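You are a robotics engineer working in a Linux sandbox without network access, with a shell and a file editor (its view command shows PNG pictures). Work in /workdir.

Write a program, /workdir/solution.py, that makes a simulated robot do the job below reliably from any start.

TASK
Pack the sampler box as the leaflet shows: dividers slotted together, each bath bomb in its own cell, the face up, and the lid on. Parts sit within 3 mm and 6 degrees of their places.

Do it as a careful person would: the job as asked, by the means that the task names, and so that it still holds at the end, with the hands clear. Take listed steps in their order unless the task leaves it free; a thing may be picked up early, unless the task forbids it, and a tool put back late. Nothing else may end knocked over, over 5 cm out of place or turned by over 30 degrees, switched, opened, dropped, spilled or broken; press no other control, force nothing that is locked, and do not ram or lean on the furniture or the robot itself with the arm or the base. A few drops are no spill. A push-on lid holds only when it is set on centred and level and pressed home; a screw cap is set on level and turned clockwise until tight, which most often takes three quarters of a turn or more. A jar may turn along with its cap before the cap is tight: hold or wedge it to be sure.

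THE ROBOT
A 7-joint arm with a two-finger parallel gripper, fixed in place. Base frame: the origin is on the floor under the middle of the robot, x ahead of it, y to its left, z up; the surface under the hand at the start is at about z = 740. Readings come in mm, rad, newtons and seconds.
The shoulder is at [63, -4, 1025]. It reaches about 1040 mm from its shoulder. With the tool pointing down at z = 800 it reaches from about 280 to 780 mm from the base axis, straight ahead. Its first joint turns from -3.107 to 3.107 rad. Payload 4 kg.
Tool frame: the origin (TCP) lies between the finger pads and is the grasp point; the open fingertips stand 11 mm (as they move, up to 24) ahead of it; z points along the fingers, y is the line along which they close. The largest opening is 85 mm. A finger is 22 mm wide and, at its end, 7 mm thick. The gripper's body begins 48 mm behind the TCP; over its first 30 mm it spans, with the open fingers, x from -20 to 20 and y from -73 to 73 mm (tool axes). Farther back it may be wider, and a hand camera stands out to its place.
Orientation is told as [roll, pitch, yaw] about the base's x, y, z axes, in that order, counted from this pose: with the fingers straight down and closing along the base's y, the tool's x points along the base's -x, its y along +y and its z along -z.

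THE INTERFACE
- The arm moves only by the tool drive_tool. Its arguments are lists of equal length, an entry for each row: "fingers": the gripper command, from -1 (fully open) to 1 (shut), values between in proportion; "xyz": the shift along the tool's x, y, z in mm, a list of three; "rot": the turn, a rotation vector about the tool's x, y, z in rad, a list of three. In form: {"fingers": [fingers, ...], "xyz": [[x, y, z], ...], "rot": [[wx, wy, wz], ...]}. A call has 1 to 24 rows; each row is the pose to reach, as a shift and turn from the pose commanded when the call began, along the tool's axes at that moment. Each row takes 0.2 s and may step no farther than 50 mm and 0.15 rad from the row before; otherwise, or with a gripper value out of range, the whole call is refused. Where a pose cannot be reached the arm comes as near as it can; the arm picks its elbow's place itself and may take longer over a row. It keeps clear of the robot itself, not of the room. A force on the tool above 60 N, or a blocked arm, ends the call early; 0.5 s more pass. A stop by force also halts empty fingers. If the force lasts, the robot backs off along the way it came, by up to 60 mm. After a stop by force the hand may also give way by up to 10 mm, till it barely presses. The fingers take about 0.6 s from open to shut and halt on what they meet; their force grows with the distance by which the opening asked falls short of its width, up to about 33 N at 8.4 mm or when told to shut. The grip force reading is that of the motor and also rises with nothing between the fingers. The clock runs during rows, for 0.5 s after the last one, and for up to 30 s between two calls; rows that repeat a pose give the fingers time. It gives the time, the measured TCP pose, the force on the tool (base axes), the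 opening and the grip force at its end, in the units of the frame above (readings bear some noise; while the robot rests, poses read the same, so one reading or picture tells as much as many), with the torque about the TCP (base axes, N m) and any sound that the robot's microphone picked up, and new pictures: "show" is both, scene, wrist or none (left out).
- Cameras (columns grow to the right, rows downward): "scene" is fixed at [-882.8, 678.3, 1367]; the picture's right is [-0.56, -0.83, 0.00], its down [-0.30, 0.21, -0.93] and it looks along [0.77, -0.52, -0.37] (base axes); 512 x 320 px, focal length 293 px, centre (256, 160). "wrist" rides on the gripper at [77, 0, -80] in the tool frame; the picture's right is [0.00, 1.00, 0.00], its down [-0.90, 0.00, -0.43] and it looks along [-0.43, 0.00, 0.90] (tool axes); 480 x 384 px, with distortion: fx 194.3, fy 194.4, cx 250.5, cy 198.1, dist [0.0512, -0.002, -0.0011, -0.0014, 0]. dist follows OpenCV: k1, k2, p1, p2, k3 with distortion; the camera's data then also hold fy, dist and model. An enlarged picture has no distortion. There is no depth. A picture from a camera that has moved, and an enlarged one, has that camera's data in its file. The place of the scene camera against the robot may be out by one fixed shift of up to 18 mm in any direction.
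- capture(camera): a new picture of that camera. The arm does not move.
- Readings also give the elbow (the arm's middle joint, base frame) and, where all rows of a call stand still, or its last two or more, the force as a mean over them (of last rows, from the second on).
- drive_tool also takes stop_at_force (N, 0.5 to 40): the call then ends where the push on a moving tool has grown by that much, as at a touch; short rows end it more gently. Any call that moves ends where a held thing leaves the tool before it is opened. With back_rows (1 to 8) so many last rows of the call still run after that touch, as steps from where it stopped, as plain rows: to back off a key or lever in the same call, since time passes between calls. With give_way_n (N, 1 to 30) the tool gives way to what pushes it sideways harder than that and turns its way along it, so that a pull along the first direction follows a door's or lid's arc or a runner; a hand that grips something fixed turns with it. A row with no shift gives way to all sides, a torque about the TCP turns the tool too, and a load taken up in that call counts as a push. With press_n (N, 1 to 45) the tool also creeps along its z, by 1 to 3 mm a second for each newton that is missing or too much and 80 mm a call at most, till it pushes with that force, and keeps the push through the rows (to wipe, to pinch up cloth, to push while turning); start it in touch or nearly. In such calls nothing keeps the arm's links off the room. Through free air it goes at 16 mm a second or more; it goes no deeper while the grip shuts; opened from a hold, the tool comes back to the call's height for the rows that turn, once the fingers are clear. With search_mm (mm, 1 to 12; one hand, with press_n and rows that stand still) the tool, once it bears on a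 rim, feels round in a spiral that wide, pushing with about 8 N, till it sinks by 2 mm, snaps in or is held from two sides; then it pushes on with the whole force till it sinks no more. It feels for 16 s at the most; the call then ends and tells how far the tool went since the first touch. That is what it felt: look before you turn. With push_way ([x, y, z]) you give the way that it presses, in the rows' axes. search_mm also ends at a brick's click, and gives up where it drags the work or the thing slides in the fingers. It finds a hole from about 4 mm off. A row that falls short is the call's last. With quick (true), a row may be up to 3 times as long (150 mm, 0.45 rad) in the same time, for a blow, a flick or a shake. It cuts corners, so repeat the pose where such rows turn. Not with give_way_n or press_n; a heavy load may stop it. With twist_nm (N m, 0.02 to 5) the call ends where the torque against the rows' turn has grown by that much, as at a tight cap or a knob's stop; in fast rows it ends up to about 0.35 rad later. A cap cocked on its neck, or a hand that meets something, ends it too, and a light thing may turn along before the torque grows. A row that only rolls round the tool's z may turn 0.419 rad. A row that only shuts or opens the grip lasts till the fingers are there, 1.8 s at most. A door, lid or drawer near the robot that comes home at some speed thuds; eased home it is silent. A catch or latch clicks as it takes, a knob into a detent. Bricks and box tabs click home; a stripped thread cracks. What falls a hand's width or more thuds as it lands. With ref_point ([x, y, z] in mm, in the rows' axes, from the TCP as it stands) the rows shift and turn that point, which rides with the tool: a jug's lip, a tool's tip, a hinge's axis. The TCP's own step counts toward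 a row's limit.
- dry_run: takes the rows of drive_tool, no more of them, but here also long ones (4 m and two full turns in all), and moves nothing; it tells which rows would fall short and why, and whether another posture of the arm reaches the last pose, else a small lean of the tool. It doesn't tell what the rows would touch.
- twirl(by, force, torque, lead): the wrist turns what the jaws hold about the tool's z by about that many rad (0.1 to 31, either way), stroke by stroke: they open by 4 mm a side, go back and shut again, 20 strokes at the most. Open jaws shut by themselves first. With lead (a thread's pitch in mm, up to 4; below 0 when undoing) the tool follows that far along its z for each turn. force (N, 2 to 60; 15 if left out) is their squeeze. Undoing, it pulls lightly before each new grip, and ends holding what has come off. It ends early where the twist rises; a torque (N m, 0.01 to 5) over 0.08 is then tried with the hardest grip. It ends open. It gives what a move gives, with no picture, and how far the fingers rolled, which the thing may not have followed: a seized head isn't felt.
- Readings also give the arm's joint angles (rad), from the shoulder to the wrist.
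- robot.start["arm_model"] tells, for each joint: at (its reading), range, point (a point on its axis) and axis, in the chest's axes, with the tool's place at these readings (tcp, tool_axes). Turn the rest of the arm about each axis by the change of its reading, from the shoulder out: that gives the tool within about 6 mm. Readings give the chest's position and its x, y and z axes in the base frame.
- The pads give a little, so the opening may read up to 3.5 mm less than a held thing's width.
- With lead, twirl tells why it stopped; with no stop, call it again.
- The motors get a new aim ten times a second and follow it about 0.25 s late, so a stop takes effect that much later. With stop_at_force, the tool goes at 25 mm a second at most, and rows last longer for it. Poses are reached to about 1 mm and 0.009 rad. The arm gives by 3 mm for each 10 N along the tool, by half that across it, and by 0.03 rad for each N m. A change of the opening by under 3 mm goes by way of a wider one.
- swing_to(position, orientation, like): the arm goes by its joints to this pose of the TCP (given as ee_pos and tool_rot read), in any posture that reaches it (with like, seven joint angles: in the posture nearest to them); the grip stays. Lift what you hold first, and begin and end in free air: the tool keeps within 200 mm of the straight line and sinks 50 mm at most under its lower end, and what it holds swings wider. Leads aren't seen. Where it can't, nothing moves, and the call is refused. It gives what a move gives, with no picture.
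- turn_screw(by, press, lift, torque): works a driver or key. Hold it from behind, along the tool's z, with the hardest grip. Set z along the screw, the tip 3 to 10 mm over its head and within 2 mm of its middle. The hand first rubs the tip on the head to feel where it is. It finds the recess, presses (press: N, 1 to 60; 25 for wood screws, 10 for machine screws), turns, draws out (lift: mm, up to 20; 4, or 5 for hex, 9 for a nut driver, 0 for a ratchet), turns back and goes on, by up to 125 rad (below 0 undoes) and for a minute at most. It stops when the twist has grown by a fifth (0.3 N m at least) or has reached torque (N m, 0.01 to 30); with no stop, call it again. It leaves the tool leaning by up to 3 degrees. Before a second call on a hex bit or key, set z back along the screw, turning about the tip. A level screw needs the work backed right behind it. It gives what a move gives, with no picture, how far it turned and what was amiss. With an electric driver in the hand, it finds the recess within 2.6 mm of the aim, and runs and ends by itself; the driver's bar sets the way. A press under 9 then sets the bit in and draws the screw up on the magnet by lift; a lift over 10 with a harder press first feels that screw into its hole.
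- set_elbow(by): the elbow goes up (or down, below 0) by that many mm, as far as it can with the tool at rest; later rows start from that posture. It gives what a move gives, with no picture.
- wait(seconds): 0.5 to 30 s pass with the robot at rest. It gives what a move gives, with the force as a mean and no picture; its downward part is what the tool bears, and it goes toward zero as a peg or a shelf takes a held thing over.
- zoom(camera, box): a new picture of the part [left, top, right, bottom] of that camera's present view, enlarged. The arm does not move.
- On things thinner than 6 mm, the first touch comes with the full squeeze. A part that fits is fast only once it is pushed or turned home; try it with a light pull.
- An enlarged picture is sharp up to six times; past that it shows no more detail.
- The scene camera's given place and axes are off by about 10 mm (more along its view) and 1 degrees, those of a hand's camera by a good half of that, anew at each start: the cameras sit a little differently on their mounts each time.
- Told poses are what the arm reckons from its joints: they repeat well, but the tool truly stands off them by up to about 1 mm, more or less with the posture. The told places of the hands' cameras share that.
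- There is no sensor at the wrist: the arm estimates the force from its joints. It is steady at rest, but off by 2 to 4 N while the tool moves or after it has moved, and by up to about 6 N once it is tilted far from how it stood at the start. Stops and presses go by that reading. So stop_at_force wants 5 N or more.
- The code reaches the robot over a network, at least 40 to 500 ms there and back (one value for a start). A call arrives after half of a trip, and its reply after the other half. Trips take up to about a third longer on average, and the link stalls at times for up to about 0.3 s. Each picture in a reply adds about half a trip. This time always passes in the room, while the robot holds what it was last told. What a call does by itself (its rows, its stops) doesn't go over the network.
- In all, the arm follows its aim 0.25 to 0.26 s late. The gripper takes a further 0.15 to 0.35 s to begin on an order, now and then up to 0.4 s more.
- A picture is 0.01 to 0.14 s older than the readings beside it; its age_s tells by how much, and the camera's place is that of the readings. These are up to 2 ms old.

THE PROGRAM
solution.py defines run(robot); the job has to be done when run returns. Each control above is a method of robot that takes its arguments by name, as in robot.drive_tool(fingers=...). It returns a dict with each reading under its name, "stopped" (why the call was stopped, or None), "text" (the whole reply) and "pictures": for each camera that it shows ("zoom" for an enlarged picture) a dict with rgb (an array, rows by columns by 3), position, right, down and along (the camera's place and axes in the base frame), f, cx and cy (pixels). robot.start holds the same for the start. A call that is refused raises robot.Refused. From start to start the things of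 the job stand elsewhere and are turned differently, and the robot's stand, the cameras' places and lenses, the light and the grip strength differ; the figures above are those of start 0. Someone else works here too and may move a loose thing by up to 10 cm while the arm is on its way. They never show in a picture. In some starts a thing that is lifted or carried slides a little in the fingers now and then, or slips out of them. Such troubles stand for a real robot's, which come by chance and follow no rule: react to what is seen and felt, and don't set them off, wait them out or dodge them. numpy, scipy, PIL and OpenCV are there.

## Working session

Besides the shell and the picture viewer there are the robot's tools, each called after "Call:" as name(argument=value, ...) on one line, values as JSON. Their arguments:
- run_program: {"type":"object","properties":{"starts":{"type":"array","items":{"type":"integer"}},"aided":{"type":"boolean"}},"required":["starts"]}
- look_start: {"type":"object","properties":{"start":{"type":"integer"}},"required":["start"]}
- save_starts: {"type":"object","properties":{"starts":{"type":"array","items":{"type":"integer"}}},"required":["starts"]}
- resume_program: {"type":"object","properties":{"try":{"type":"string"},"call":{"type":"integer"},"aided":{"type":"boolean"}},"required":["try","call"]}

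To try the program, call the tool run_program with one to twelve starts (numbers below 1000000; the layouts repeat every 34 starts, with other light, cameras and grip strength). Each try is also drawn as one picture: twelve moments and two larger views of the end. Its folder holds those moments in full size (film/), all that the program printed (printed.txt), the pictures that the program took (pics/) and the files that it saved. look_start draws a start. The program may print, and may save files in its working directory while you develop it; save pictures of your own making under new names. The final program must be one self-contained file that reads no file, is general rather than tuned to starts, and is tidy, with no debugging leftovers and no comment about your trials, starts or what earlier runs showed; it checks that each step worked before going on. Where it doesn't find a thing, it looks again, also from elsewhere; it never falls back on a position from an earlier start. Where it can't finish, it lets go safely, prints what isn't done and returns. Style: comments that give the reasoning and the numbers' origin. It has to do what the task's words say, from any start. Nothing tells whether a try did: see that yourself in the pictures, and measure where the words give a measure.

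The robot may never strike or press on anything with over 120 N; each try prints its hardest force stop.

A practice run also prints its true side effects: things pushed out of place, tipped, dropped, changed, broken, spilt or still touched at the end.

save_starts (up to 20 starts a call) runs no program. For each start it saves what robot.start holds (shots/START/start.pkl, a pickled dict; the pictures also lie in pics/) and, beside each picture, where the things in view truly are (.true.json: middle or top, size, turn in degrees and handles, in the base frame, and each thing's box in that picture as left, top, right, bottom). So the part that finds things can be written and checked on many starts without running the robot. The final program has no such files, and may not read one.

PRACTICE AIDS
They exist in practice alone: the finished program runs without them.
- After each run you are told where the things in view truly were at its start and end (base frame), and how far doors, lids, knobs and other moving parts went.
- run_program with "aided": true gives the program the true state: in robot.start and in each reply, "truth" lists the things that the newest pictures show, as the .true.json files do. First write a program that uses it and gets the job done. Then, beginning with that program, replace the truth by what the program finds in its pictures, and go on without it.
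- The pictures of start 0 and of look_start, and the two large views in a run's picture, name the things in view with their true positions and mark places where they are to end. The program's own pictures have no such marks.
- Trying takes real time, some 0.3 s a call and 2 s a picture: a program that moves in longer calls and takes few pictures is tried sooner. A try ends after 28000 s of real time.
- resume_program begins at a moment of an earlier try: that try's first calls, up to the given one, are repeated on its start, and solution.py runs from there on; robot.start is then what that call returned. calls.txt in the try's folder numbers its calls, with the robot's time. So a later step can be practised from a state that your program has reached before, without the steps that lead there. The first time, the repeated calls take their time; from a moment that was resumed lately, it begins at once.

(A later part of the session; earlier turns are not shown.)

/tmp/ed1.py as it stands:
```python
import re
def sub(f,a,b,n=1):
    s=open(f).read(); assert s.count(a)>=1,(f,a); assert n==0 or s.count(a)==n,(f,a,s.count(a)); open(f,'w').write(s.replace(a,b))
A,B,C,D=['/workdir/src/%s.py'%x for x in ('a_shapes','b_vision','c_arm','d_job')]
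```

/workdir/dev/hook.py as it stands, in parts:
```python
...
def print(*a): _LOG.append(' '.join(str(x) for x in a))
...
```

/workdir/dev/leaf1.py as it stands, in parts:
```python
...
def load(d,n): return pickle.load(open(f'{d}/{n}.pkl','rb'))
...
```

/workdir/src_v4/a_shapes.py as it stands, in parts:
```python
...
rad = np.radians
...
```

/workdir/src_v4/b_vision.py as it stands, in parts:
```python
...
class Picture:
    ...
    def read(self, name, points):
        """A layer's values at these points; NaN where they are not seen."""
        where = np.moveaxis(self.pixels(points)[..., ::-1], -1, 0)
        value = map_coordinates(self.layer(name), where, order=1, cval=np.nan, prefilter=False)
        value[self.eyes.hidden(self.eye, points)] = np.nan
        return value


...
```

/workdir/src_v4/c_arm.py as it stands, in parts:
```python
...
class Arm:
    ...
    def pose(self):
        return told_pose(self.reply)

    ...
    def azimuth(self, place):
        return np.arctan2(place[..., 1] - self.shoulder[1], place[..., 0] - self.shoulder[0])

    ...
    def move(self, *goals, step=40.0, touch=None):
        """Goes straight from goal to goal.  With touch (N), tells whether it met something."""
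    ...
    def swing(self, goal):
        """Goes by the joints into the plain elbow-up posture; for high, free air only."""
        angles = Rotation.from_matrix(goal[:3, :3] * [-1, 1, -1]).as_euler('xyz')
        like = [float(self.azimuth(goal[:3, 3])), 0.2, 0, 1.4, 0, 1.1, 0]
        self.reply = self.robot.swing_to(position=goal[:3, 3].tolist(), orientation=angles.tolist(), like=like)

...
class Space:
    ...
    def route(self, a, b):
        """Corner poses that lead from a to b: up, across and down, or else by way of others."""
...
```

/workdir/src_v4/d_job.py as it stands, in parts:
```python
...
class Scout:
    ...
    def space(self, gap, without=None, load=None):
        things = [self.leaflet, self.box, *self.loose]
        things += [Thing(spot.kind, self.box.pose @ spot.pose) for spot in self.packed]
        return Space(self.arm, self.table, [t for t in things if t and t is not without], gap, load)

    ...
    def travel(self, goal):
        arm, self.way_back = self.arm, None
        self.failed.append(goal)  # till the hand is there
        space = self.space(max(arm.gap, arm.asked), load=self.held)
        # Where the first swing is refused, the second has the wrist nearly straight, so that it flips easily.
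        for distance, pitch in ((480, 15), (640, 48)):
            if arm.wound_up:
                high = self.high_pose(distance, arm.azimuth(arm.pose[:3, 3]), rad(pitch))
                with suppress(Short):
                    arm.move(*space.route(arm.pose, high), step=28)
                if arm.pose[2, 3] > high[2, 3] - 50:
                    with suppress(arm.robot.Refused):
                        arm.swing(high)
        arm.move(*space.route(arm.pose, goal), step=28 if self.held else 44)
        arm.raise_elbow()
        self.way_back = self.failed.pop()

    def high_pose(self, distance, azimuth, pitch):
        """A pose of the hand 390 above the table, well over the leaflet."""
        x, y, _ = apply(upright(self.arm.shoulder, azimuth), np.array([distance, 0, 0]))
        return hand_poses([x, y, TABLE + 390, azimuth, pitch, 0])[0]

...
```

```bash
cd /workdir; python3 - <<'EOF'
import pickle,glob
for f in sorted(glob.glob('/workdir/runs/0[34][0-9]_*/log.pkl')):
    if f.split('/')[-2][:3] not in ('037','038','043','044','045','046','047','048'): continue
    L=pickle.load(open(f,'rb'))
    q=None;g=None
    for i,l in enumerate(L):
        if l[0]=='swing_to' and i>3: print(f.split('/')[-2],i,'q6',q[5],'q3',q[2],'gap',g,'grip',l[2].get('grip_force'),'t',round(l[2]['clock']-c,1))
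        q=l[2].get('joint angles',q); g=l[2].get('finger_gap',g); c=l[2].get('clock') or (c if i else 0)
L=pickle.load(open('/workdir/runs/047_start47/log.pkl','rb'))
for i in range(199,216): print(i,L[i][0],L[i][2].get('ee_pos'),L[i][2].get('joint angles'),L[i][2].get('finger_gap'))
EOF
```

```text
037_start19 307 q6 1.335 q3 1.009 gap 35.7 grip 30.3 t 3.7
037_start23 25 q6 1.316 q3 0.92 gap 85.1 grip 0.2 t 3.3
038_start40 29 q6 -1.333 q3 1.131 gap 85.2 grip 0.0 t 11.7
038_start66 248 q6 -1.375 q3 -1.211 gap 48.8 grip 0.0 t 12.1
043_start43 26 q6 -1.292 q3 0.497 gap 85.3 grip 0.0 t 12.4
043_start49 26 q6 -1.323 q3 0.951 gap 85.2 grip 0.1 t 12.2
043_start52 14 q6 1.187 q3 -0.777 gap 85.2 grip 0.0 t 3.2
043_start53 301 q6 1.365 q3 1.229 gap 37.2 grip 23.6 t 3.9
044_start43 26 q6 -1.304 q3 0.88 gap 85.3 grip 0.0 t 10.4
044_start45 532 q6 1.531 q3 -1.583 gap 36.4 grip 32.5 t 4.9
044_start52 326 q6 -1.36 q3 -1.161 gap 48.0 grip 0.0 t 11.8
044_start52 469 q6 1.377 q3 -1.211 gap 38.4 grip 31.2 t 3.9
044_start52 826 q6 -1.339 q3 1.084 gap 48.0 grip 0.2 t 14.8
045_start43 26 q6 -1.307 q3 0.899 gap 85.3 grip 0.0 t 12.7
045_start43 138 q6 1.377 q3 -1.222 gap 37.2 grip 23.1 t 3.8
045_start43 158 q6 1.421 q3 -1.356 gap 38.5 grip 24.7 t 4.1
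045_start43 305 q6 1.367 q3 1.316 gap 37.2 grip 0.1 t 4.2
045_start43 312 q6 1.332 q3 1.065 gap 37.2 grip 0.1 t 3.6
045_start43 319 q6 1.412 q3 1.384 gap 84.8 grip 0.0 t 4.3
045_start52 344 q6 1.632 q3 -1.716 gap 36.4 grip 24.3 t 5.3
046_start38 746 q6 1.367 q3 1.239 gap 38.0 grip 38.7 t 4.2
046_start43 26 q6 -1.299 q3 0.696 gap 85.3 grip 0.1 t 11.4
046_start47 183 q6 -1.33 q3 1.023 gap 48.0 grip 0.2 t 15.9
046_start50 374 q6 1.299 q3 -0.545 gap 38.4 grip 39.5 t 2.4
046_start52 501 q6 1.401 q3 -1.306 gap 48.0 grip 0.0 t 4.0
046_start52 509 q6 1.414 q3 -1.321 gap 36.8 grip 26.0 t 4.2
046_start52 629 q6 -1.377 q3 -1.211 gap 26.8 grip 0.0 t 14.8
046_start52 814 q6 1.297 q3 0.597 gap 37.2 grip 27.5 t 2.4
046_start52 897 q6 -1.302 q3 0.717 gap 47.5 grip 0.0 t 13.0
047_start47 210 q6 -1.576 q3 1.716 gap 36.3 grip 0.1 t 12.2
048_start68 216 q6 1.63 q3 1.796 gap 47.9 grip 0.0 t 6.3
048_start69 24 q6 1.422 q3 1.464 gap 85.1 grip 0.0 t 4.5
048_start69 57 q6 -1.346 q3 1.182 gap 85.1 grip 0.2 t 12.4
048_start74 26 q6 1.346 q3 1.187 gap 85.1 grip 0.1 t 4.2
048_start74 55 q6 1.368 q3 1.309 gap 85.1 grip 0.1 t 4.5
199 drive_tool [279.1, 426.4, 1130.3] [1.81, 0.264, 0.969, 1.415, 2.864, -1.319, -2.885] 35.6
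200 drive_tool [352.8, 569.2, 1130.8] [1.744, 0.332, 0.888, 1.627, 2.457, -0.532, -2.581] 35.6
201 drive_tool [544.4, 280.4, 852.5] [0.904, 1.197, 1.286, 1.058, 2.049, -1.782, -3.061] 35.6
202 set_elbow [544.6, 280.3, 851.2] [0.902, 1.201, 1.286, 1.056, 2.051, -1.784, -3.063] 35.6
203 capture None None None
204 drive_tool [548.5, 279.9, 838.0] [0.899, 1.216, 1.276, 1.063, 2.037, -1.758, -3.054] 35.6
205 drive_tool [546.5, 279.2, 792.7] [0.902, 1.278, 1.246, 1.096, 2.009, -1.693, -3.037] 35.6
206 drive_tool [546.6, 279.1, 792.9] [0.902, 1.278, 1.246, 1.096, 2.009, -1.693, -3.037] 39.6
207 drive_tool [546.6, 279.1, 792.9] [0.902, 1.278, 1.246, 1.094, 2.009, -1.693, -3.037] 36.3
208 drive_tool [546.6, 279.4, 828.1] [0.899, 1.227, 1.262, 1.07, 2.04, -1.744, -3.054] 36.3
209 drive_tool [475.4, 239.5, 1130.7] [1.454, 0.604, 1.716, 1.415, 2.37, -1.576, -2.494] 36.3
210 swing_to [476.3, 238.9, 1129.7] [0.548, 0.202, 0.038, 1.396, -0.012, 1.279, 0.014] 36.3
211 drive_tool [550.6, 278.9, 882.1] [0.653, 0.654, 0.147, 1.497, 0.002, 0.85, -0.548] 36.3
212 zoom None None None
213 zoom None None None
214 drive_tool [550.4, 279.0, 882.9] [0.649, 0.648, 0.141, 1.508, 0.0, 0.836, -0.538] 36.3
215 drive_tool [500.9, 107.5, 856.1] [0.229, 0.478, -0.01, 1.95, 0.009, 0.536, 0.014] 36.3
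```

```bash
cd /workdir; python3 - <<'EOF'
import pickle
for d,n in (('043_start53',301),('037_start19',307),('046_start38',746),('046_start50',374),('046_start52',814)):
    L=pickle.load(open(f'/workdir/runs/{d}/log.pkl','rb')); print(d)
    for i in range(n-8,n+3):
        r=L[i][2]
        if 'ee_pos' in r: print(' ',i,L[i][0],r['ee_pos'],r['tool_rot'],r['joint angles'],r['finger_gap'],(r.get('stopped') or '')[:30])
EOF
grep -n "slipped\|not found\|picked" runs/043_start53/log.txt | tail -22 | head -8 | cut -c1-140
```

```text
043_start53
  294 drive_tool [520.2, 371.4, 806.9] [-0.011, 0.7, -2.969] [1.403, 0.895, 0.768, 1.953, 0.812, -0.106, -1.672] 47.5 
  295 set_elbow [520.2, 371.3, 806.7] [-0.009, 0.7, -2.969] [1.168, 0.794, 0.393, 1.946, -1.159, -0.209, 0.419] 47.5 
  297 drive_tool [542.6, 374.8, 778.4] [0.007, 0.702, -2.959] [1.098, 0.871, 0.339, 1.881, -1.094, -0.236, 0.377] 47.5 
  298 drive_tool [543.1, 375.6, 778.7] [0.005, 0.702, -2.958] [1.1, 0.871, 0.344, 1.878, -1.1, -0.232, 0.379] 37.2 
  299 drive_tool [542.9, 375.0, 793.8] [0.007, 0.702, -2.958] [1.141, 0.846, 0.408, 1.881, -1.164, -0.182, 0.438] 37.2 
  300 drive_tool [439.7, 294.6, 1130.7] [-0.002, 0.26, -2.486] [1.503, 0.339, 1.229, 1.414, -0.412, 1.365, 0.358] 37.2 
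  301 swing_to [439.6, 294.6, 1130.2] [-0.002, 0.26, -2.486] [0.648, 0.208, -0.01, 1.386, 0.002, 1.288, -0.002] 37.2 
  302 drive_tool [453.9, 282.5, 854.1] [0.009, 0.705, -1.644] [-0.365, 0.822, -0.869, 2.033, -0.276, 0.255, 1.52] 37.2 
  303 set_elbow [453.6, 282.8, 854.3] [0.009, 0.705, -1.644] [-0.03, 0.646, -0.342, 2.046, -1.127, 0.517, 2.286] 37.2 
037_start19
  300 drive_tool [515.6, 371.8, 804.1] [0.002, 0.764, -2.953] [1.546, 1.016, 0.955, 2.002, 0.81, -0.239, -1.782] 48.7 
  301 set_elbow [515.8, 371.5, 804.0] [0.002, 0.764, -2.953] [1.21, 0.82, 0.403, 1.991, -0.941, -0.302, 0.166] 48.7 
  303 drive_tool [539.3, 376.5, 777.7] [-0.002, 0.771, -2.964] [1.14, 0.897, 0.354, 1.927, -0.89, -0.335, 0.122] 48.7 
  304 drive_tool [539.3, 376.5, 778.0] [-0.002, 0.771, -2.964] [1.14, 0.895, 0.353, 1.927, -0.888, -0.335, 0.12] 35.7 
  305 drive_tool [539.3, 376.9, 793.0] [-0.002, 0.771, -2.965] [1.168, 0.867, 0.394, 1.93, -0.918, -0.295, 0.152] 35.7 
  306 drive_tool [439.0, 295.4, 1130.1] [-0.005, 0.257, -2.478] [1.386, 0.281, 1.009, 1.408, -0.311, 1.335, 0.276] 35.7 
  307 swing_to [437.0, 297.0, 1130.2] [0.0, 0.256, -2.477] [0.656, 0.208, -0.01, 1.386, 0.002, 1.292, -0.002] 35.7 
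  308 drive_tool [450.4, 278.9, 853.2] [0.009, 0.779, -1.651] [-0.454, 0.899, -0.941, 2.072, -0.312, 0.201, 1.621] 35.7 
  309 set_elbow [450.6, 278.9, 853.2] [0.004, 0.775, -1.649] [-0.012, 0.661, -0.244, 2.08, -1.299, 0.623, 2.494] 35.7 
046_start38
  738 drive_tool [386.8, 386.7, 813.2] [-0.054, -0.592, 0.784] [1.55, 0.757, 0.846, 2.241, 0.913, -0.447, 1.904] 48.1 
  739 set_elbow [387.0, 386.5, 813.0] [-0.054, -0.592, 0.784] [1.251, 0.635, 0.4, 2.231, 0.243, -0.271, 2.662] 48.1 
  741 drive_tool [403.7, 400.5, 780.7] [-0.044, -0.59, 0.778] [1.203, 0.742, 0.368, 2.169, 0.26, -0.321, 2.637] 48.1 
  742 drive_tool [403.7, 400.5, 780.9] [-0.044, -0.59, 0.778] [1.203, 0.742, 0.368, 2.169, 0.26, -0.321, 2.637] 38.0 
  743 drive_tool [403.5, 400.4, 795.5] [-0.044, -0.59, 0.778] [1.201, 0.698, 0.367, 2.168, 0.274, -0.279, 2.635] 38.0 
  744 drive_tool [381.2, 374.2, 1045.5] [-0.007, 0.018, -1.388] [1.358, 0.534, 0.888, 1.307, -0.428, 1.485, 1.248] 38.0 
  745 drive_tool [372.7, 365.0, 1130.3] [-0.005, 0.26, -2.288] [1.71, 0.342, 1.239, 1.414, -0.417, 1.367, 0.358] 38.0 
  746 swing_to [372.5, 364.1, 1130.0] [-0.005, 0.262, -2.279] [0.841, 0.204, -0.017, 1.391, -0.002, 1.283, 0.005] 38.0 
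  747 drive_tool [422.7, 525.2, 805.8] [0.005, 0.491, -2.627] [1.257, 0.819, 0.271, 1.62, 0.241, 0.321, -0.812] 38.0 
  748 drive_tool [421.0, 526.9, 783.4] [0.005, 0.492, -2.628] [1.271, 0.862, 0.286, 1.627, 0.237, 0.274, -0.829] 38.0 
046_start50
  367 drive_tool [567.6, 394.0, 808.9] [-0.307, 0.681, -2.684] [0.298, 0.843, -0.358, 1.857, 0.239, -0.206, -0.134] 48.0 
  368 drive_tool [563.2, 408.1, 797.9] [-0.269, 0.793, -2.637] [0.412, 0.874, -0.239, 1.925, 0.227, -0.436, -0.119] 48.0 
  370 drive_tool [582.5, 430.2, 772.7] [-0.258, 0.796, -2.621] [0.443, 0.956, -0.225, 1.822, 0.222, -0.419, -0.11] 48.0 
  371 drive_tool [582.5, 430.2, 772.7] [-0.258, 0.796, -2.621] [0.443, 0.956, -0.225, 1.822, 0.222, -0.419, -0.11] 38.4 
  372 drive_tool [582.6, 430.0, 788.3] [-0.258, 0.796, -2.621] [0.438, 0.923, -0.236, 1.826, 0.222, -0.389, -0.115] 38.4 
  373 drive_tool [430.8, 305.2, 1130.2] [0.006, 0.258, -2.449] [0.283, 0.25, -0.545, 1.372, 0.166, 1.299, -0.129] 38.4 
  374 swing_to [430.5, 304.8, 1130.3] [0.004, 0.258, -2.449] [0.663, 0.208, -0.031, 1.388, 0.01, 1.288, -0.002] 38.4 
  375 drive_tool [329.8, 445.5, 806.6] [-0.003, -0.253, -2.02] [0.977, 0.929, -0.115, 1.225, 0.11, 1.246, 0.014] 38.4 
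  376 drive_tool [329.2, 442.6, 783.3] [-0.005, -0.263, -2.019] [0.977, 0.963, -0.113, 1.237, 0.113, 1.21, 0.014] 38.4 
046_start52
  807 drive_tool [345.3, 332.0, 811.1] [0.447, 0.281, -1.412] [1.522, 0.651, 0.789, 2.395, 0.836, -0.415, -0.178] 48.4 
  808 set_elbow [345.6, 331.8, 811.2] [0.447, 0.281, -1.414] [1.208, 0.553, 0.34, 2.384, 0.14, -0.279, 0.559] 48.4 
  810 drive_tool [359.4, 344.3, 779.7] [0.443, 0.29, -1.414] [1.152, 0.668, 0.302, 2.342, 0.155, -0.361, 0.541] 48.8 
  811 drive_tool [360.6, 345.7, 779.6] [0.447, 0.293, -1.412] [1.152, 0.67, 0.302, 2.34, 0.155, -0.367, 0.541] 37.2 
  812 drive_tool [360.0, 344.3, 793.1] [0.443, 0.29, -1.414] [1.152, 0.623, 0.302, 2.337, 0.164, -0.312, 0.543] 37.2 
  813 drive_tool [374.6, 362.5, 1130.4] [0.005, 0.26, -2.286] [1.312, 0.218, 0.597, 1.405, -0.152, 1.297, 0.133] 37.2 
  814 swing_to [375.3, 362.3, 1129.6] [-0.003, 0.258, -2.288] [0.834, 0.209, -0.019, 1.386, 0.0, 1.288, 0.002] 37.2 
  815 drive_tool [148.8, 428.1, 806.3] [-0.255, -0.253, -1.697] [1.1, 0.813, -0.211, 1.553, -0.061, 1.08, 0.18] 37.2 
  816 drive_tool [147.0, 427.9, 783.9] [-0.26, -0.262, -1.695] [1.103, 0.857, -0.211, 1.557, -0.058, 1.042, 0.183] 37.2 
49:  [97] picked  gold divider (684 80 818 h-42 p-0 r0) gap 2.7 q3 0.21
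62:  [117] picked  pink bath bomb (351 434 802 h54 p0 r-5) gap 35.7 q3 -0.14
74:  [136] picked  green bath bomb (115 572 799 h84 p-5 r-0) gap 34.6 q3 -0.33
76:green bath bomb: it slipped out of the fingers
84:  [151] picked  green bath bomb (478 449 797 h40 p-5 r-0) gap 36.9 q3 -0.23
97:  [171] picked  blue bath bomb (285 324 802 h84 p-0 r0) gap 35.3 q3 -0.22
109:  [191] picked  purple bath bomb (196 350 798 h69 p0 r0) gap 35.3 q3 -0.11
121:  [212] picked  purple bath bomb (389 559 802 h55 p-0 r0) gap 36.9 q3 -0.17
```

```bash
cd /workdir; cat > /tmp/e.py <<'EOF'
exec(open('/tmp/ed1.py').read()); E='/workdir/src/e_pack.py'
sub(D,'''        # Where the first swing is refused, the second has the wrist nearly straight, so that it flips easily.
        for distance, pitch in ((480, 15), (640, 48)):
            if arm.wound_up:
                high = self.high_pose(distance, arm.azimuth(arm.pose[:3, 3]), rad(pitch))
                with suppress(Short):
                    arm.move(*space.route(arm.pose, high), step=28)
                if arm.pose[2, 3] > high[2, 3] - 50:
                    with suppress(arm.robot.Refused):
                        arm.swing(high)
''','''        if arm.wound_up:
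            high = self.high_pose(480, arm.azimuth(arm.pose[:3, 3]), rad(15))
            with suppress(Short):
                arm.move(*space.route(arm.pose, high), step=28)
            if arm.pose[2, 3] > high[2, 3] - 50:
                with suppress(arm.robot.Refused):  # with a load it may be; the arm then goes on as it is
                    arm.swing(high)
''')
EOF
python3 /tmp/e.py; grep -n "slipped\|bomb: \|divider: \|picked\|PACKED\|ROLL" runs/048_start68/log.txt | cut -c1-130 | head -50
```

```text
13:  [39] picked  teal divider (584 -63 817 h-46 p-0 r0) gap 2.7 q3 -0.02
22:[51] t=112 PACKED teal divider
25:  [58] picked  teal divider (607 -40 817 h-46 p-0 r-0) gap 2.7 q3 -0.02
35:[70] t=145 PACKED teal divider
40:gold divider: it slipped out of the fingers
43:  [88] picked  gold divider (633 -18 818 h134 p0 r0) gap 2.7 q3 -0.09
52:[100] t=198 PACKED gold divider
55:  [107] picked  gold divider (657 5 817 h134 p-0 r-0) gap 2.7 q3 -0.06
63:[119] t=231 PACKED gold divider
67:  [127] picked  pink bath bomb (107 503 798 h88 p-5 r-0) gap 35.3 q3 0.12
69:pink bath bomb: it slipped out of the fingers
76:  [135] ROLL [60. 22.  0.] err [-0.7  0.6  0.4] yaw -165.0 tilt 116
79:pink bath bomb: the fingers met something on the way to it
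91:  [158] ROLL [60. 22.  0.] err [-0.2 -0.1 -0.1] yaw -165.0 tilt 116
93:  [164] picked DETOUR pink bath bomb (223 404 795 h-77 p-34 r-5) gap 38.8 q3 0.17
100:  [180] ROLL [129. -42.   0.] err [-0.2  1.7  1.9] yaw 31.0 tilt 135
102:  [186] picked DETOUR pink bath bomb (111 502 790 h-122 p-33 r-12) gap 37.6 q3 -0.26
110:  [198] ROLL [-43. -48.   0.] err [0.3 0.2 0.4] yaw 179.0 tilt 67
112:  [204] picked DETOUR pink bath bomb (96 506 791 h133 p-34 r-3) gap 38.4 q3 0.35
118:  [221] picked  pink bath bomb (104 502 796 h88 p-5 r-0) gap 37.2 q3 -0.04
128:[234] t=485 PACKED pink bath bomb
132:  [242] picked  green bath bomb (357 478 801 h58 p5 r0) gap 36.5 q3 -0.18
151:[253] t=516 PACKED green bath bomb
155:  [261] picked  blue bath bomb (236 347 802 h57 p0 r0) gap 35.7 q3 -0.24
157:blue bath bomb: it slipped out of the fingers
191:[298] t=593 PACKED blue bath bomb
198:  [309] picked  face bath bomb (375 657 781 h46 p6 r0) gap 42.2 q3 -0.18
205:[319] t=627 PACKED face bath bomb
209:  [327] picked  purple bath bomb (367 125 798 h13 p0 r0) gap 35.7 q3 0.24
218:[339] t=657 PACKED purple bath bomb
223:  [347] picked  purple bath bomb (122 312 799 h72 p-0 r0) gap 34.6 q3 -0.23
239:[368] t=707 PACKED purple bath bomb
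244:  [376] picked  pink bath bomb (147 411 803 h73 p-0 r0) gap 35.3 q3 -0.27
260:[396] t=754 PACKED pink bath bomb
265:  [405] picked  blue bath bomb (279 290 802 h58 p-5 r0) gap 35.3 q3 0.07
274:[416] t=786 PACKED blue bath bomb
279:  [424] picked  green bath bomb (323 176 798 h28 p-5 r-0) gap 36.5 q3 0.18
289:[437] t=820 PACKED green bath bomb
328:  [463] picked  lid (714 100 815 h-1 p0 r-0) gap 40.3 q3 -0.01
334:[472] t=855 PACKED lid
```

View /workdir/runs/048_start68/film.png

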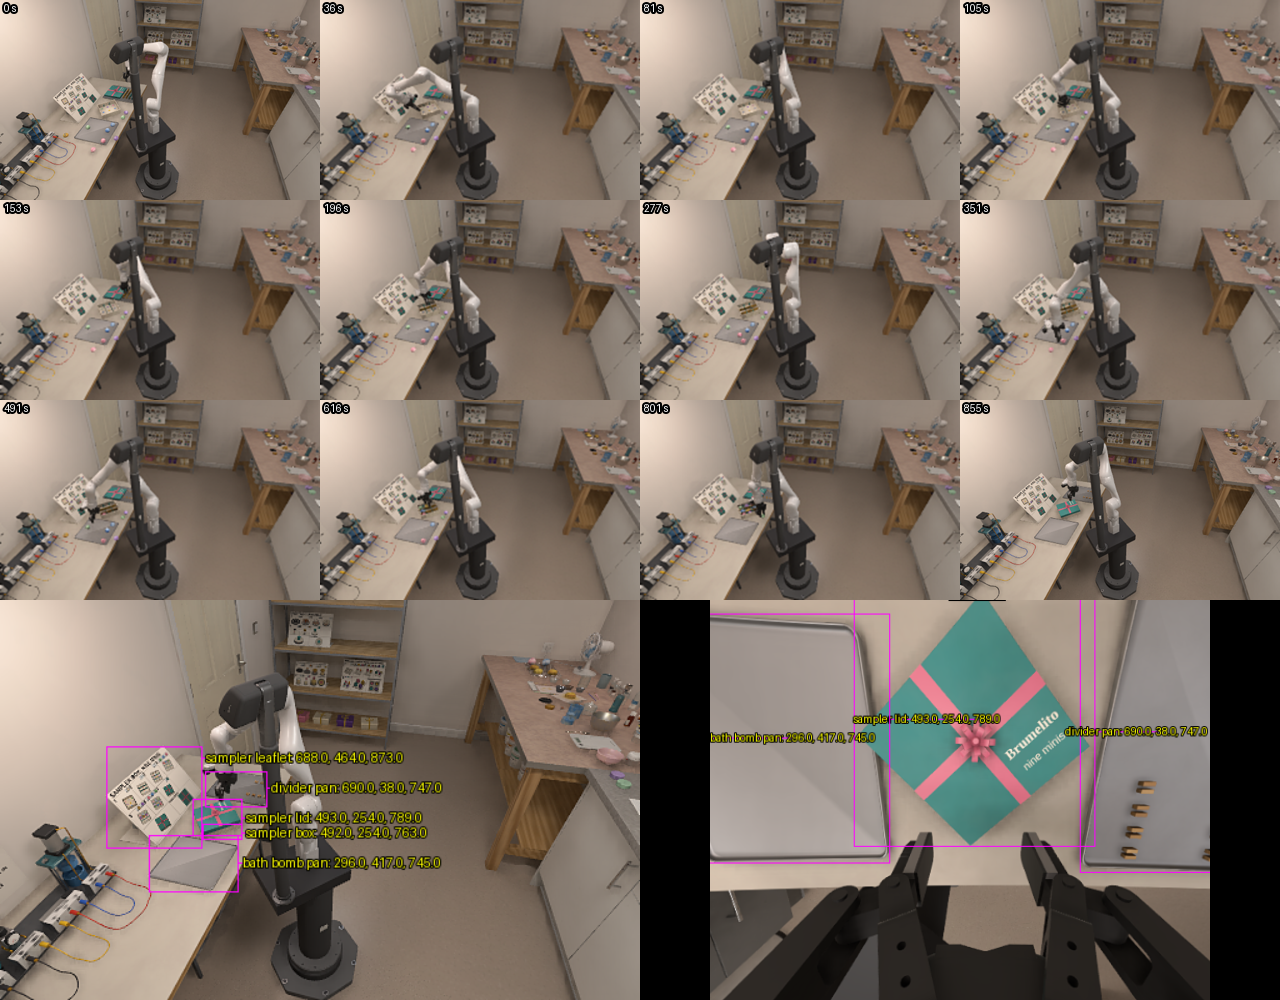

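```bash
cd /workdir; cat src/[a-e]_*.py > solution.py; python3 -m py_compile solution.py; wc solution.py; grep -n "truth\|open(\|pickle\|import " solution.py; ls runs/048_start68 runs/048_start68/pics | head -20; ls runs/048_start68/pics | wc -l; md5sum solution.py
```

```text
 1832 12162 94143 solution.py
11:from collections import Counter
12:from contextlib import suppress
13:from types import SimpleNamespace
15:import cv2
16:import numpy as np
17:from scipy.ndimage import gaussian_filter1d, map_coordinates
18:from scipy.optimize import least_squares
19:from scipy.spatial.transform import Rotation
runs/048_start68:
calls.txt
film
film.png
log.pkl
log.txt
pics
printed.txt
solution.py
states.pkl

runs/048_start68/pics:
000_scene.json
000_scene.png
000_wrist.json
000_wrist.png
005_wrist.json
005_wrist.png
007_wrist.json
007_wrist.png
334
e0730094618ec15ae4a1b560874cae64  solution.py
```

Call:
run_program(starts=[79,80,81,82,83,84,85,86,87,88,89,90])

```text
start 79: the program ran to its end; ended at 756 s after 354 calls; force stops 0; side effects: none; picture: runs/049_start79/film.png
truly, at the start (base frame, mm): sampler box middle [575.0, 413.0, 763.0], turned 58.0 degrees; card divider middle [686.0, 99.0, 758.0], turned -45.0 degrees; card divider middle [709.0, 122.0, 758.0], turned -45.0 degrees; card divider middle [733.0, 146.0, 758.0], turned -45.0 degrees; mini bath bomb middle [398.0, 620.0, 762.0], turned 119.0 degrees; mini bath bomb middle [354.0, 532.0, 762.0], turned -95.0 degrees; mini bath bomb middle [438.0, 774.0, 758.0], turned -172.0 degrees; mini bath bomb middle [426.0, 347.0, 758.0], turned 7.0 degrees; mini face bath bomb middle [219.0, 678.0, 751.0], turned 63.0 degrees; mini bath bomb middle [435.0, 253.0, 758.0], turned -86.0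 degrees; mini bath bomb middle [386.0, 460.0, 762.0], turned 113.0 degrees; mini bath bomb middle [333.0, 659.0, 762.0], turned -150.0 degrees; sampler lid middle [820.0, 233.0, 765.0], turned -45.0 degrees; bath bomb pan middle [360.0, 554.0, 745.0], turned -46.0 degrees
truly, at the end (base frame, mm): sampler box middle [576.0, 414.0, 763.0], turned 58.0 degrees; sampler lid middle [576.0, 414.0, 789.0], turned -32.0 degrees; bath bomb pan middle [360.0, 554.0, 745.0], turned -46.0 degrees; sampler leaflet middle [804.0, 559.0, 873.0], turned -41.0 degrees; divider pan middle [766.0, 179.0, 747.0], turned -45.0 degrees
green bath bomb: it slid in the fingers
blue bath bomb: it slid in the fingers
The box is packed.

start 80: the program ran to its end; ended at 574 s after 347 calls; force stops 0; side effects: none; picture: runs/049_start80/film.png
truly, at the start (base frame, mm): sampler box middle [540.0, 403.0, 763.0], turned 75.0 degrees; card divider middle [637.0, 66.0, 758.0], turned -46.0 degrees; card divider middle [685.0, 112.0, 758.0], turned -46.0 degrees; mini bath bomb middle [293.0, 573.0, 762.0], turned -131.0 degrees; mini bath bomb middle [119.0, 664.0, 758.0], turned 159.0 degrees; mini bath bomb middle [101.0, 524.0, 758.0], turned 83.0 degrees; mini bath bomb middle [353.0, 344.0, 758.0], turned -59.0 degrees; mini face bath bomb middle [410.0, 769.0, 751.0], turned -102.0 degrees; mini bath bomb middle [188.0, 401.0, 758.0], turned 168.0 degrees; mini bath bomb middle [266.0, 470.0, 762.0], turned -165.0 degrees; mini bath bomb middle [213.0, 595.0, 762.0], turned -80.0 degrees; sampler lid middle [774.0, 197.0, 765.0], turned -46.0 degrees; bath bomb pan middle [296.0, 558.0, 745.0], turned -45.0 degrees
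truly, at the end (base frame, mm): sampler box middle [537.0, 406.0, 763.0], turned 75.0 degrees; sampler lid middle [537.0, 406.0, 789.0], turned -15.0 degrees; bath bomb pan middle [296.0, 558.0, 745.0], turned -45.0 degrees; sampler leaflet middle [758.0, 531.0, 873.0], turned -41.0 degrees; divider pan middle [719.0, 145.0, 747.0], turned -46.0 degrees
The box is packed.

start 81: the program ran to its end; ended at 673 s after 350 calls; force stops 0; side effects: none; picture: runs/049_start81/film.png
truly, at the start (base frame, mm): sampler box middle [618.0, 279.0, 763.0], turned -45.0 degrees; card divider middle [729.0, -69.0, 758.0], turned -43.0 degrees; card divider middle [752.0, -45.0, 758.0], turned -43.0 degrees; card divider middle [774.0, -20.0, 758.0], turned -43.0 degrees; card divider middle [797.0, 4.0, 758.0], turned -43.0 degrees; mini bath bomb middle [707.0, 371.0, 758.0], turned 113.0 degrees; mini bath bomb middle [457.0, 219.0, 758.0], turned 83.0 degrees; mini bath bomb middle [196.0, 512.0, 758.0], turned -158.0 degrees; mini bath bomb middle [496.0, 521.0, 762.0], turned 125.0 degrees; mini face bath bomb middle [443.0, 402.0, 755.0], turned 140.0 degrees; mini bath bomb middle [249.0, 369.0, 758.0], turned 82.0 degrees; mini bath bomb middle [569.0, 124.0, 758.0], turned 41.0 degrees; mini bath bomb middle [285.0, 453.0, 762.0], turned -128.0 degrees; mini bath bomb middle [415.0, 575.0, 762.0], turned 30.0 degrees; sampler lid middle [881.0, 93.0, 765.0], turned -43.0 degrees
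truly, at the end (base frame, mm): sampler box middle [620.0, 282.0, 763.0], turned -48.0 degrees; sampler lid middle [621.0, 282.0, 789.0], turned -48.0 degrees; bath bomb pan middle [398.0, 456.0, 745.0], turned -46.0 degrees; sampler leaflet middle [862.0, 439.0, 873.0], turned -45.0 degrees; divider pan middle [831.0, 40.0, 747.0], turned -43.0 degrees
purple bath bomb: it slipped out of the fingers
The box is packed.

start 82: the program ran to its end; ended at 583 s after 327 calls; force stops 0; side effects: none; picture: runs/049_start82/film.png
truly, at the start (base frame, mm): sampler box middle [541.0, 342.0, 763.0], turned 127.0 degrees; card divider middle [637.0, 27.0, 758.0], turned -44.0 degrees; card divider middle [661.0, 51.0, 758.0], turned -44.0 degrees; card divider middle [684.0, 74.0, 758.0], turned -44.0 degrees; card divider middle [707.0, 98.0, 758.0], turned -44.0 degrees; mini bath bomb middle [490.0, 693.0, 758.0], turned -161.0 degrees; mini bath bomb middle [194.0, 586.0, 759.0], turned 36.0 degrees; mini bath bomb middle [384.0, 260.0, 758.0], turned -173.0 degrees; mini bath bomb middle [296.0, 387.0, 762.0], turned 154.0 degrees; mini face bath bomb middle [296.0, 598.0, 755.0], turned 121.0 degrees; mini bath bomb middle [206.0, 405.0, 758.0], turned 142.0 degrees; mini bath bomb middle [462.0, 532.0, 762.0], turned 47.0 degrees; mini bath bomb middle [320.0, 518.0, 762.0], turned 7.0 degrees; mini bath bomb middle [108.0, 531.0, 758.0], turned 102.0 degrees; sampler lid middle [793.0, 186.0, 765.0], turned -44.0 degrees; bath bomb pan middle [332.0, 523.0, 745.0], turned -45.0 degrees
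truly, at the end (base frame, mm): sampler box middle [540.0, 341.0, 763.0], turned 125.0 degrees; sampler lid middle [541.0, 342.0, 789.0], turned 35.0 degrees; divider pan middle [740.0, 132.0, 747.0], turned -44.0 degrees; sampler leaflet middle [748.0, 548.0, 873.0], turned -44.0 degrees; bath bomb pan middle [332.0, 522.0, 745.0], turned -45.0 degrees
The box is packed.

start 83: the program ran to its end; ended at 917 s after 472 calls; force stops 0; side effects: none; picture: runs/049_start83/film.png
truly, at the start (base frame, mm): sampler box middle [548.0, 265.0, 763.0], turned 45.0 degrees; card divider middle [679.0, -92.0, 758.0], turned -42.0 degrees; card divider middle [701.0, -67.0, 758.0], turned -42.0 degrees; card divider middle [723.0, -42.0, 758.0], turned -42.0 degrees; card divider middle [745.0, -18.0, 758.0], turned -42.0 degrees; mini bath bomb middle [432.0, 138.0, 758.0], turned -41.0 degrees; mini bath bomb middle [198.0, 448.0, 759.0], turned -65.0 degrees; mini bath bomb middle [364.0, 431.0, 762.0], turned 6.0 degrees; mini bath bomb middle [392.0, 193.0, 758.0], turned -29.0 degrees; mini face bath bomb middle [494.0, 622.0, 751.0], turned 22.0 degrees; mini bath bomb middle [392.0, 529.0, 762.0], turned -110.0 degrees; mini bath bomb middle [226.0, 328.0, 759.0], turned -128.0 degrees; mini bath bomb middle [235.0, 543.0, 758.0], turned -172.0 degrees; mini bath bomb middle [486.0, 411.0, 762.0], turned 120.0 degrees; sampler lid middle [826.0, 74.0, 765.0], turned -42.0 degrees; bath bomb pan middle [367.0, 416.0, 745.0], turned -45.0 degrees
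truly, at the end (base frame, mm): sampler box middle [548.0, 262.0, 763.0], turned 47.0 degrees; sampler lid middle [548.0, 262.0, 789.0], turned -43.0 degrees; bath bomb pan middle [367.0, 416.0, 745.0], turned -45.0 degrees; sampler leaflet middle [762.0, 469.0, 873.0], turned -49.0 degrees; divider pan middle [777.0, 18.0, 747.0], turned -42.0 degrees
pink bath bomb: it does not lie as it was seen
purple bath bomb: it slipped out of the fingers
purple bath bomb: it slipped out of the fingers
purple bath bomb: it slipped out of the fingers
The box is packed.

start 84: the program ran to its end; ended at 621 s after 337 calls; force stops 0; side effects: none; picture: runs/049_start84/film.png
truly, at the start (base frame, mm): sampler box middle [676.0, 311.0, 763.0], turned -40.0 degrees; card divider middle [733.0, 5.0, 758.0], turned -45.0 degrees; card divider middle [757.0, 28.0, 758.0], turned -45.0 degrees; card divider middle [780.0, 52.0, 758.0], turned -45.0 degrees; card divider middle [803.0, 75.0, 758.0], turned -45.0 degrees; mini bath bomb middle [523.0, 197.0, 758.0], turned -99.0 degrees; mini bath bomb middle [320.0, 432.0, 762.0], turned 163.0 degrees; mini bath bomb middle [287.0, 621.0, 758.0], turned -56.0 degrees; mini bath bomb middle [484.0, 532.0, 762.0], turned 53.0 degrees; mini face bath bomb middle [228.0, 510.0, 751.0], turned 148.0 degrees; mini bath bomb middle [535.0, 619.0, 759.0], turned -45.0 degrees; mini bath bomb middle [494.0, 274.0, 758.0], turned 165.0 degrees; mini bath bomb middle [457.0, 403.0, 762.0], turned -73.0 degrees; mini bath bomb middle [407.0, 461.0, 762.0], turned -164.0 degrees; sampler lid middle [890.0, 162.0, 765.0], turned -45.0 degrees; divider pan middle [837.0, 109.0, 747.0], turned -45.0 degrees
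truly, at the end (base frame, mm): sampler box middle [677.0, 308.0, 763.0], turned -38.0 degrees; sampler lid middle [678.0, 308.0, 789.0], turned -38.0 degrees; bath bomb pan middle [438.0, 487.0, 745.0], turned -45.0 degrees; sampler leaflet middle [881.0, 482.0, 873.0], turned -44.0 degrees; divider pan middle [838.0, 109.0, 747.0], turned -45.0 degrees
The box is packed.

start 85: the program ran to its end; ended at 675 s after 332 calls; force stops 0; side effects: none; picture: runs/049_start85/film.png
truly, at the start (base frame, mm): sampler box middle [598.0, 407.0, 763.0], turned -52.0 degrees; card divider middle [678.0, 117.0, 758.0], turned -47.0 degrees; card divider middle [702.0, 140.0, 758.0], turned -47.0 degrees; card divider middle [726.0, 163.0, 758.0], turned -47.0 degrees; card divider middle [750.0, 185.0, 758.0], turned -47.0 degrees; mini bath bomb middle [421.0, 367.0, 758.0], turned -99.0 degrees; mini bath bomb middle [325.0, 492.0, 762.0], turned -98.0 degrees; mini bath bomb middle [450.0, 466.0, 758.0], turned 41.0 degrees; mini bath bomb middle [271.0, 773.0, 758.0], turned -59.0 degrees; mini face bath bomb middle [368.0, 407.0, 751.0], turned -55.0 degrees; mini bath bomb middle [500.0, 822.0, 758.0], turned 74.0 degrees; mini bath bomb middle [549.0, 242.0, 758.0], turned -34.0 degrees; mini bath bomb middle [380.0, 599.0, 762.0], turned -39.0 degrees; mini bath bomb middle [198.0, 737.0, 758.0], turned 121.0 degrees; sampler lid middle [839.0, 270.0, 765.0], turned -47.0 degrees; bath bomb pan middle [367.0, 629.0, 745.0], turned -45.0 degrees
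truly, at the end (base frame, mm): sampler box middle [606.0, 410.0, 763.0], turned -54.0 degrees; sampler lid middle [606.0, 411.0, 789.0], turned -54.0 degrees; divider pan middle [786.0, 219.0, 747.0], turned -46.0 degrees; sampler leaflet middle [732.0, 676.0, 873.0], turned -41.0 degrees; bath bomb pan middle [367.0, 629.0, 745.0], turned -45.0 degrees
The box is packed.

start 86: the program ran to its end; ended at 669 s after 376 calls; force stops 0; side effects: none; picture: runs/049_start86/film.png
truly, at the start (base frame, mm): sampler box middle [426.0, 230.0, 763.0], turned -6.0 degrees; card divider middle [543.0, -25.0, 758.0], turned -47.0 degrees; card divider middle [567.0, -3.0, 758.0], turned -47.0 degrees; card divider middle [591.0, 20.0, 758.0], turned -47.0 degrees; card divider middle [615.0, 43.0, 758.0], turned -47.0 degrees; mini bath bomb middle [297.0, 441.0, 762.0], turned 125.0 degrees; mini bath bomb middle [73.0, 562.0, 758.0], turned -57.0 degrees; mini bath bomb middle [151.0, 582.0, 758.0], turned 125.0 degrees; mini bath bomb middle [283.0, 324.0, 762.0], turned 19.0 degrees; mini face bath bomb middle [289.0, 578.0, 755.0], turned 170.0 degrees; mini bath bomb middle [185.0, 359.0, 762.0], turned -56.0 degrees; mini bath bomb middle [141.0, 421.0, 762.0], turned -10.0 degrees; mini bath bomb middle [378.0, 459.0, 762.0], turned -125.0 degrees; mini bath bomb middle [521.0, 399.0, 758.0], turned 43.0 degrees; sampler lid middle [704.0, 127.0, 765.0], turned -47.0 degrees; bath bomb pan middle [261.0, 452.0, 745.0], turned -45.0 degrees
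truly, at the end (base frame, mm): sampler box middle [428.0, 228.0, 763.0], turned -6.0 degrees; sampler lid middle [428.0, 228.0, 789.0], turned -6.0 degrees; divider pan middle [650.0, 76.0, 747.0], turned -47.0 degrees; bath bomb pan middle [262.0, 451.0, 745.0], turned -45.0 degrees; sampler leaflet middle [680.0, 464.0, 873.0], turned -43.0 degrees
gold divider: the hand finds no room for it
pink bath bomb: it slid in the fingers
The box is packed.

start 87: the program ran to its end; ended at 694 s after 392 calls; force stops 0; side effects: none; picture: runs/049_start87/film.png
truly, at the start (base frame, mm): sampler box middle [410.0, 259.0, 763.0], turned -50.0 degrees; card divider middle [616.0, 6.0, 758.0], turned -42.0 degrees; card divider middle [638.0, 31.0, 758.0], turned -42.0 degrees; card divider middle [660.0, 56.0, 758.0], turned -42.0 degrees; card divider middle [682.0, 80.0, 758.0], turned -42.0 degrees; mini bath bomb middle [351.0, 432.0, 762.0], turned -45.0 degrees; mini bath bomb middle [283.0, 325.0, 762.0], turned 132.0 degrees; mini bath bomb middle [113.0, 570.0, 758.0], turned -55.0 degrees; mini bath bomb middle [194.0, 349.0, 758.0], turned -89.0 degrees; mini face bath bomb middle [168.0, 649.0, 751.0], turned -66.0 degrees; mini bath bomb middle [387.0, 559.0, 762.0], turned -152.0 degrees; mini bath bomb middle [475.0, 448.0, 758.0], turned -118.0 degrees; mini bath bomb middle [558.0, 379.0, 761.0], turned 97.0 degrees; mini bath bomb middle [283.0, 410.0, 762.0], turned 40.0 degrees; sampler lid middle [764.0, 172.0, 765.0], turned -42.0 degrees; bath bomb pan middle [296.0, 487.0, 745.0], turned -45.0 degrees
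truly, at the end (base frame, mm): sampler box middle [406.0, 252.0, 763.0], turned -50.0 degrees; sampler lid middle [406.0, 252.0, 789.0], turned -50.0 degrees; bath bomb pan middle [296.0, 487.0, 745.0], turned -45.0 degrees; sampler leaflet middle [698.0, 466.0, 873.0], turned 47.0 degrees; divider pan middle [714.0, 116.0, 747.0], turned -42.0 degrees
pink bath bomb: it slipped out of the fingers
blue bath bomb: it slid in the fingers
The box is packed.

start 88: the program ran to its end; ended at 641 s after 347 calls; force stops 0; side effects: none; picture: runs/049_start88/film.png
truly, at the start (base frame, mm): sampler box middle [680.0, 275.0, 763.0], turned -138.0 degrees; card divider middle [745.0, -86.0, 758.0], turned -45.0 degrees; card divider middle [768.0, -63.0, 758.0], turned -45.0 degrees; card divider middle [792.0, -40.0, 758.0], turned -45.0 degrees; card divider middle [815.0, -16.0, 758.0], turned -45.0 degrees; mini bath bomb middle [464.0, 145.0, 758.0], turned -137.0 degrees; mini bath bomb middle [307.0, 382.0, 762.0], turned 132.0 degrees; mini bath bomb middle [304.0, 564.0, 758.0], turned 40.0 degrees; mini bath bomb middle [334.0, 255.0, 758.0], turned 113.0 degrees; mini face bath bomb middle [514.0, 226.0, 751.0], turned -58.0 degrees; mini bath bomb middle [505.0, 415.0, 762.0], turned -19.0 degrees; mini bath bomb middle [581.0, 105.0, 758.0], turned 161.0 degrees; mini bath bomb middle [409.0, 397.0, 762.0], turned 69.0 degrees; mini bath bomb middle [460.0, 327.0, 762.0], turned -105.0 degrees; sampler lid middle [903.0, 70.0, 765.0], turned -45.0 degrees; bath bomb pan middle [444.0, 424.0, 745.0], turned -44.0 degrees
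truly, at the end (base frame, mm): sampler box middle [675.0, 272.0, 763.0], turned -138.0 degrees; sampler lid middle [676.0, 272.0, 789.0], turned -48.0 degrees; bath bomb pan middle [444.0, 424.0, 745.0], turned -44.0 degrees; sampler leaflet middle [875.0, 432.0, 873.0], turned -48.0 degrees; divider pan middle [848.0, 16.0, 747.0], turned -45.0 degrees
The box is packed.

start 89: the program ran to its end; ended at 693 s after 328 calls; force stops 0; side effects: none; picture: runs/049_start89/film.png
truly, at the start (base frame, mm): sampler box middle [623.0, 267.0, 763.0], turned -130.0 degrees; card divider middle [691.0, -58.0, 758.0], turned -45.0 degrees; card divider middle [714.0, -34.0, 758.0], turned -45.0 degrees; card divider middle [737.0, -11.0, 758.0], turned -45.0 degrees; mini bath bomb middle [456.0, 119.0, 758.0], turned -79.0 degrees; mini bath bomb middle [182.0, 363.0, 758.0], turned -70.0 degrees; mini bath bomb middle [233.0, 579.0, 758.0], turned 152.0 degrees; mini bath bomb middle [474.0, 561.0, 758.0], turned 31.0 degrees; mini bath bomb middle [404.0, 177.0, 758.0], turned -103.0 degrees; mini bath bomb middle [148.0, 449.0, 758.0], turned -163.0 degrees; mini bath bomb middle [441.0, 466.0, 762.0], turned 86.0 degrees; mini bath bomb middle [330.0, 511.0, 762.0], turned -107.0 degrees; sampler lid middle [823.0, 77.0, 765.0], turned -45.0 degrees; bath bomb pan middle [367.0, 416.0, 745.0], turned -45.0 degrees; red air hose middle [276.0, 701.0, 751.0]; blue air hose middle [297.0, 729.0, 755.0]
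truly, at the end (base frame, mm): sampler box middle [621.0, 265.0, 763.0], turned -129.0 degrees; sampler lid middle [622.0, 265.0, 789.0], turned -39.0 degrees; bath bomb pan middle [367.0, 416.0, 745.0], turned -45.0 degrees; sampler leaflet middle [776.0, 452.0, 873.0], turned -44.0 degrees; divider pan middle [770.0, 24.0, 747.0], turned -45.0 degrees
purple bath bomb: it slid in the fingers
The box is packed.

start 90: the program ran to its end; ended at 699 s after 406 calls; force stops 1, the hardest at 60 N; side effects: none; picture: runs/049_start90/film.png
truly, at the start (base frame, mm): sampler box middle [520.0, 307.0, 763.0], turned 101.0 degrees; card divider middle [592.0, 5.0, 758.0], turned -45.0 degrees; card divider middle [615.0, 28.0, 758.0], turned -45.0 degrees; card divider middle [639.0, 52.0, 758.0], turned -45.0 degrees; card divider middle [662.0, 75.0, 758.0], turned -45.0 degrees; mini bath bomb middle [457.0, 114.0, 758.0], turned 30.0 degrees; mini bath bomb middle [80.0, 604.0, 758.0], turned -16.0 degrees; mini bath bomb middle [177.0, 478.0, 762.0], turned -72.0 degrees; mini bath bomb middle [426.0, 667.0, 758.0], turned -53.0 degrees; mini face bath bomb middle [79.0, 504.0, 751.0], turned -144.0 degrees; mini bath bomb middle [201.0, 619.0, 758.0], turned 115.0 degrees; mini bath bomb middle [306.0, 270.0, 758.0], turned 174.0 degrees; mini bath bomb middle [297.0, 590.0, 762.0], turned 2.0 degrees; mini bath bomb middle [428.0, 535.0, 762.0], turned 14.0 degrees; sampler lid middle [749.0, 162.0, 765.0], turned -45.0 degrees; divider pan middle [696.0, 109.0, 747.0], turned -45.0 degrees
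truly, at the end (base frame, mm): sampler box middle [522.0, 308.0, 763.0], turned 100.0 degrees; sampler lid middle [523.0, 309.0, 789.0], turned 10.0 degrees; divider pan middle [696.0, 109.0, 747.0], turned -45.0 degrees; sampler leaflet middle [686.0, 537.0, 873.0], turned -44.0 degrees; bath bomb pan middle [296.0, 487.0, 745.0], turned -45.0 degrees
blue bath bomb: the arm fell short of a pose
blue bath bomb: the hand was stopped: stopped in row 6: the force on the tool passed its limit at 60 N (the readings are from after the stop); the commanded pose is now the measured one
blue bath bomb: it does not lie as it was seen
purple bath bomb: it slipped out of the fingers
purple bath bomb: it slid in the fingers
The box is packed.
```

```bash
cd /workdir; cat runs/049_start90/printed.txt; grep -n "stop" runs/049_start90/calls.txt | head; sed -n 1,5p runs/049_start90/calls.txt; ls runs/049_start90/pics | tr '\n' ' ' | cut -c1-2500; ls runs/049_start90/film; cat runs/049_start90/pics/$(ls runs/049_start90/pics | grep zoom.json | head -1)
```

```text
blue bath bomb: the arm fell short of a pose
blue bath bomb: the hand was stopped: stopped in row 6: the force on the tool passed its limit at 60 N (the readings are from after the stop); the commanded pose is now the measured one
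blue bath bomb: it does not lie as it was seen
purple bath bomb: it slipped out of the fingers
purple bath bomb: it slid in the fingers
The box is packed.
1 1.1 s drive_tool
2 8.8 s swing_to
3 9.8 s drive_tool
4 9.8 s capture
5 12.0 s drive_tool
000_scene.json 000_scene.png 000_wrist.json 000_wrist.png 005_wrist.json 005_wrist.png 007_wrist.json 007_wrist.png 010_wrist.json 010_wrist.png 012_wrist.json 012_wrist.png 014_wrist.json 014_wrist.png 018_zoom.json 018_zoom.png 021_zoom.json 021_zoom.png 023_zoom.json 023_zoom.png 026_zoom.json 026_zoom.png 030_zoom.json 030_zoom.png 034_zoom.json 034_zoom.png 037_zoom.json 037_zoom.png 042_zoom.json 042_zoom.png 045_zoom.json 045_zoom.png 052_wrist.json 052_wrist.png 065_zoom.json 065_zoom.png 066_zoom.json 066_zoom.png 070_zoom.json 070_zoom.png 072_zoom.json 072_zoom.png 079_wrist.json 079_wrist.png 091_zoom.json 091_zoom.png 092_zoom.json 092_zoom.png 096_zoom.json 096_zoom.png 098_zoom.json 098_zoom.png 104_wrist.json 104_wrist.png 115_zoom.json 115_zoom.png 116_zoom.json 116_zoom.png 118_zoom.json 118_zoom.png 120_zoom.json 120_zoom.png 126_wrist.json 126_wrist.png 137_zoom.json 137_zoom.png 138_zoom.json 138_zoom.png 140_zoom.json 140_zoom.png 141_zoom.json 141_zoom.png 143_zoom.json 143_zoom.png 150_wrist.json 150_wrist.png 159_zoom.json 159_zoom.png 160_zoom.json 160_zoom.png 161_zoom.json 161_zoom.png 164_zoom.json 164_zoom.png 165_zoom.json 165_zoom.png 167_zoom.json 167_zoom.png 174_wrist.json 174_wrist.png 182_zoom.json 182_zoom.png 183_zoom.json 183_zoom.png 184_zoom.json 184_zoom.png 191_wrist.json 191_wrist.png 194_wrist.json 194_wrist.png 196_wrist.json 196_wrist.png 198_wrist.json 198_wrist.png 200_wrist.json 200_wrist.png 202_zoom.json 202_zoom.png 205_zoom.json 205_zoom.png 206_zoom.json 206_zoom.png 208_zoom.json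 208_zoom.png 213_wrist.json 213_wrist.png 215_wrist.json 215_wrist.png 218_wrist.json 218_wrist.png 220_wrist.json 220_wrist.png 222_wrist.json 222_wrist.png 224_zoom.json 224_zoom.png 227_zoom.json 227_zoom.png 228_zoom.json 228_zoom.png 230_zoom.json 230_zoom.png 236_wrist.json 236_wrist.png 244_zoom.json 244_zoom.png 245_zoom.json 245_zoom.png 246_zoom.json 246_zoom.png 249_zoom.json 249_zoom.png 251_zoom.json 251_zoom.png 259_wrist.json 259_wrist.png 265_zoom.json 265_zoom.png 266_zoom.json 266_zoom.png 275_zoom.json 275_zoom.png 276_zoom.json 276_zoom.png 278_zoom.json 278_zoom.png 279_zoom.json 279_zoom.png 281_zoom.json 281_zoom.png 288_wrist.json 288_wrist.png 290_zoom.json 290_zoom.png 291_zoom.json 291_zoom.png 293_zoom.json 293_zoom.png 298_wrist.json 298_wrist.png 307_zoom.json 307_zoom.png 308_zoom.json 308_zoom.png 309_zoom.json 309_zoom.png 311_zoom.json 311_zoom.png 312_zoom.json 312_zoom.png 314_zoom.json 31
00_0s.png
01_35s.png
02_61s.png
03_101s.png
04_129s.png
05_164s.png
06_205s.png
07_258s.png
08_329s.png
09_455s.png
10_564s.png
11_699s.png
{"position": [567.2, 163.9, 1049.0], "right": [-0.8157, 0.4698, 0.3376], "down": [0.5765, 0.7082, 0.4075], "along": [-0.0477, 0.5271, -0.8485], "f": 373.6, "cx": 250.1, "cy": 265.5, "age_s": 0.095}
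```

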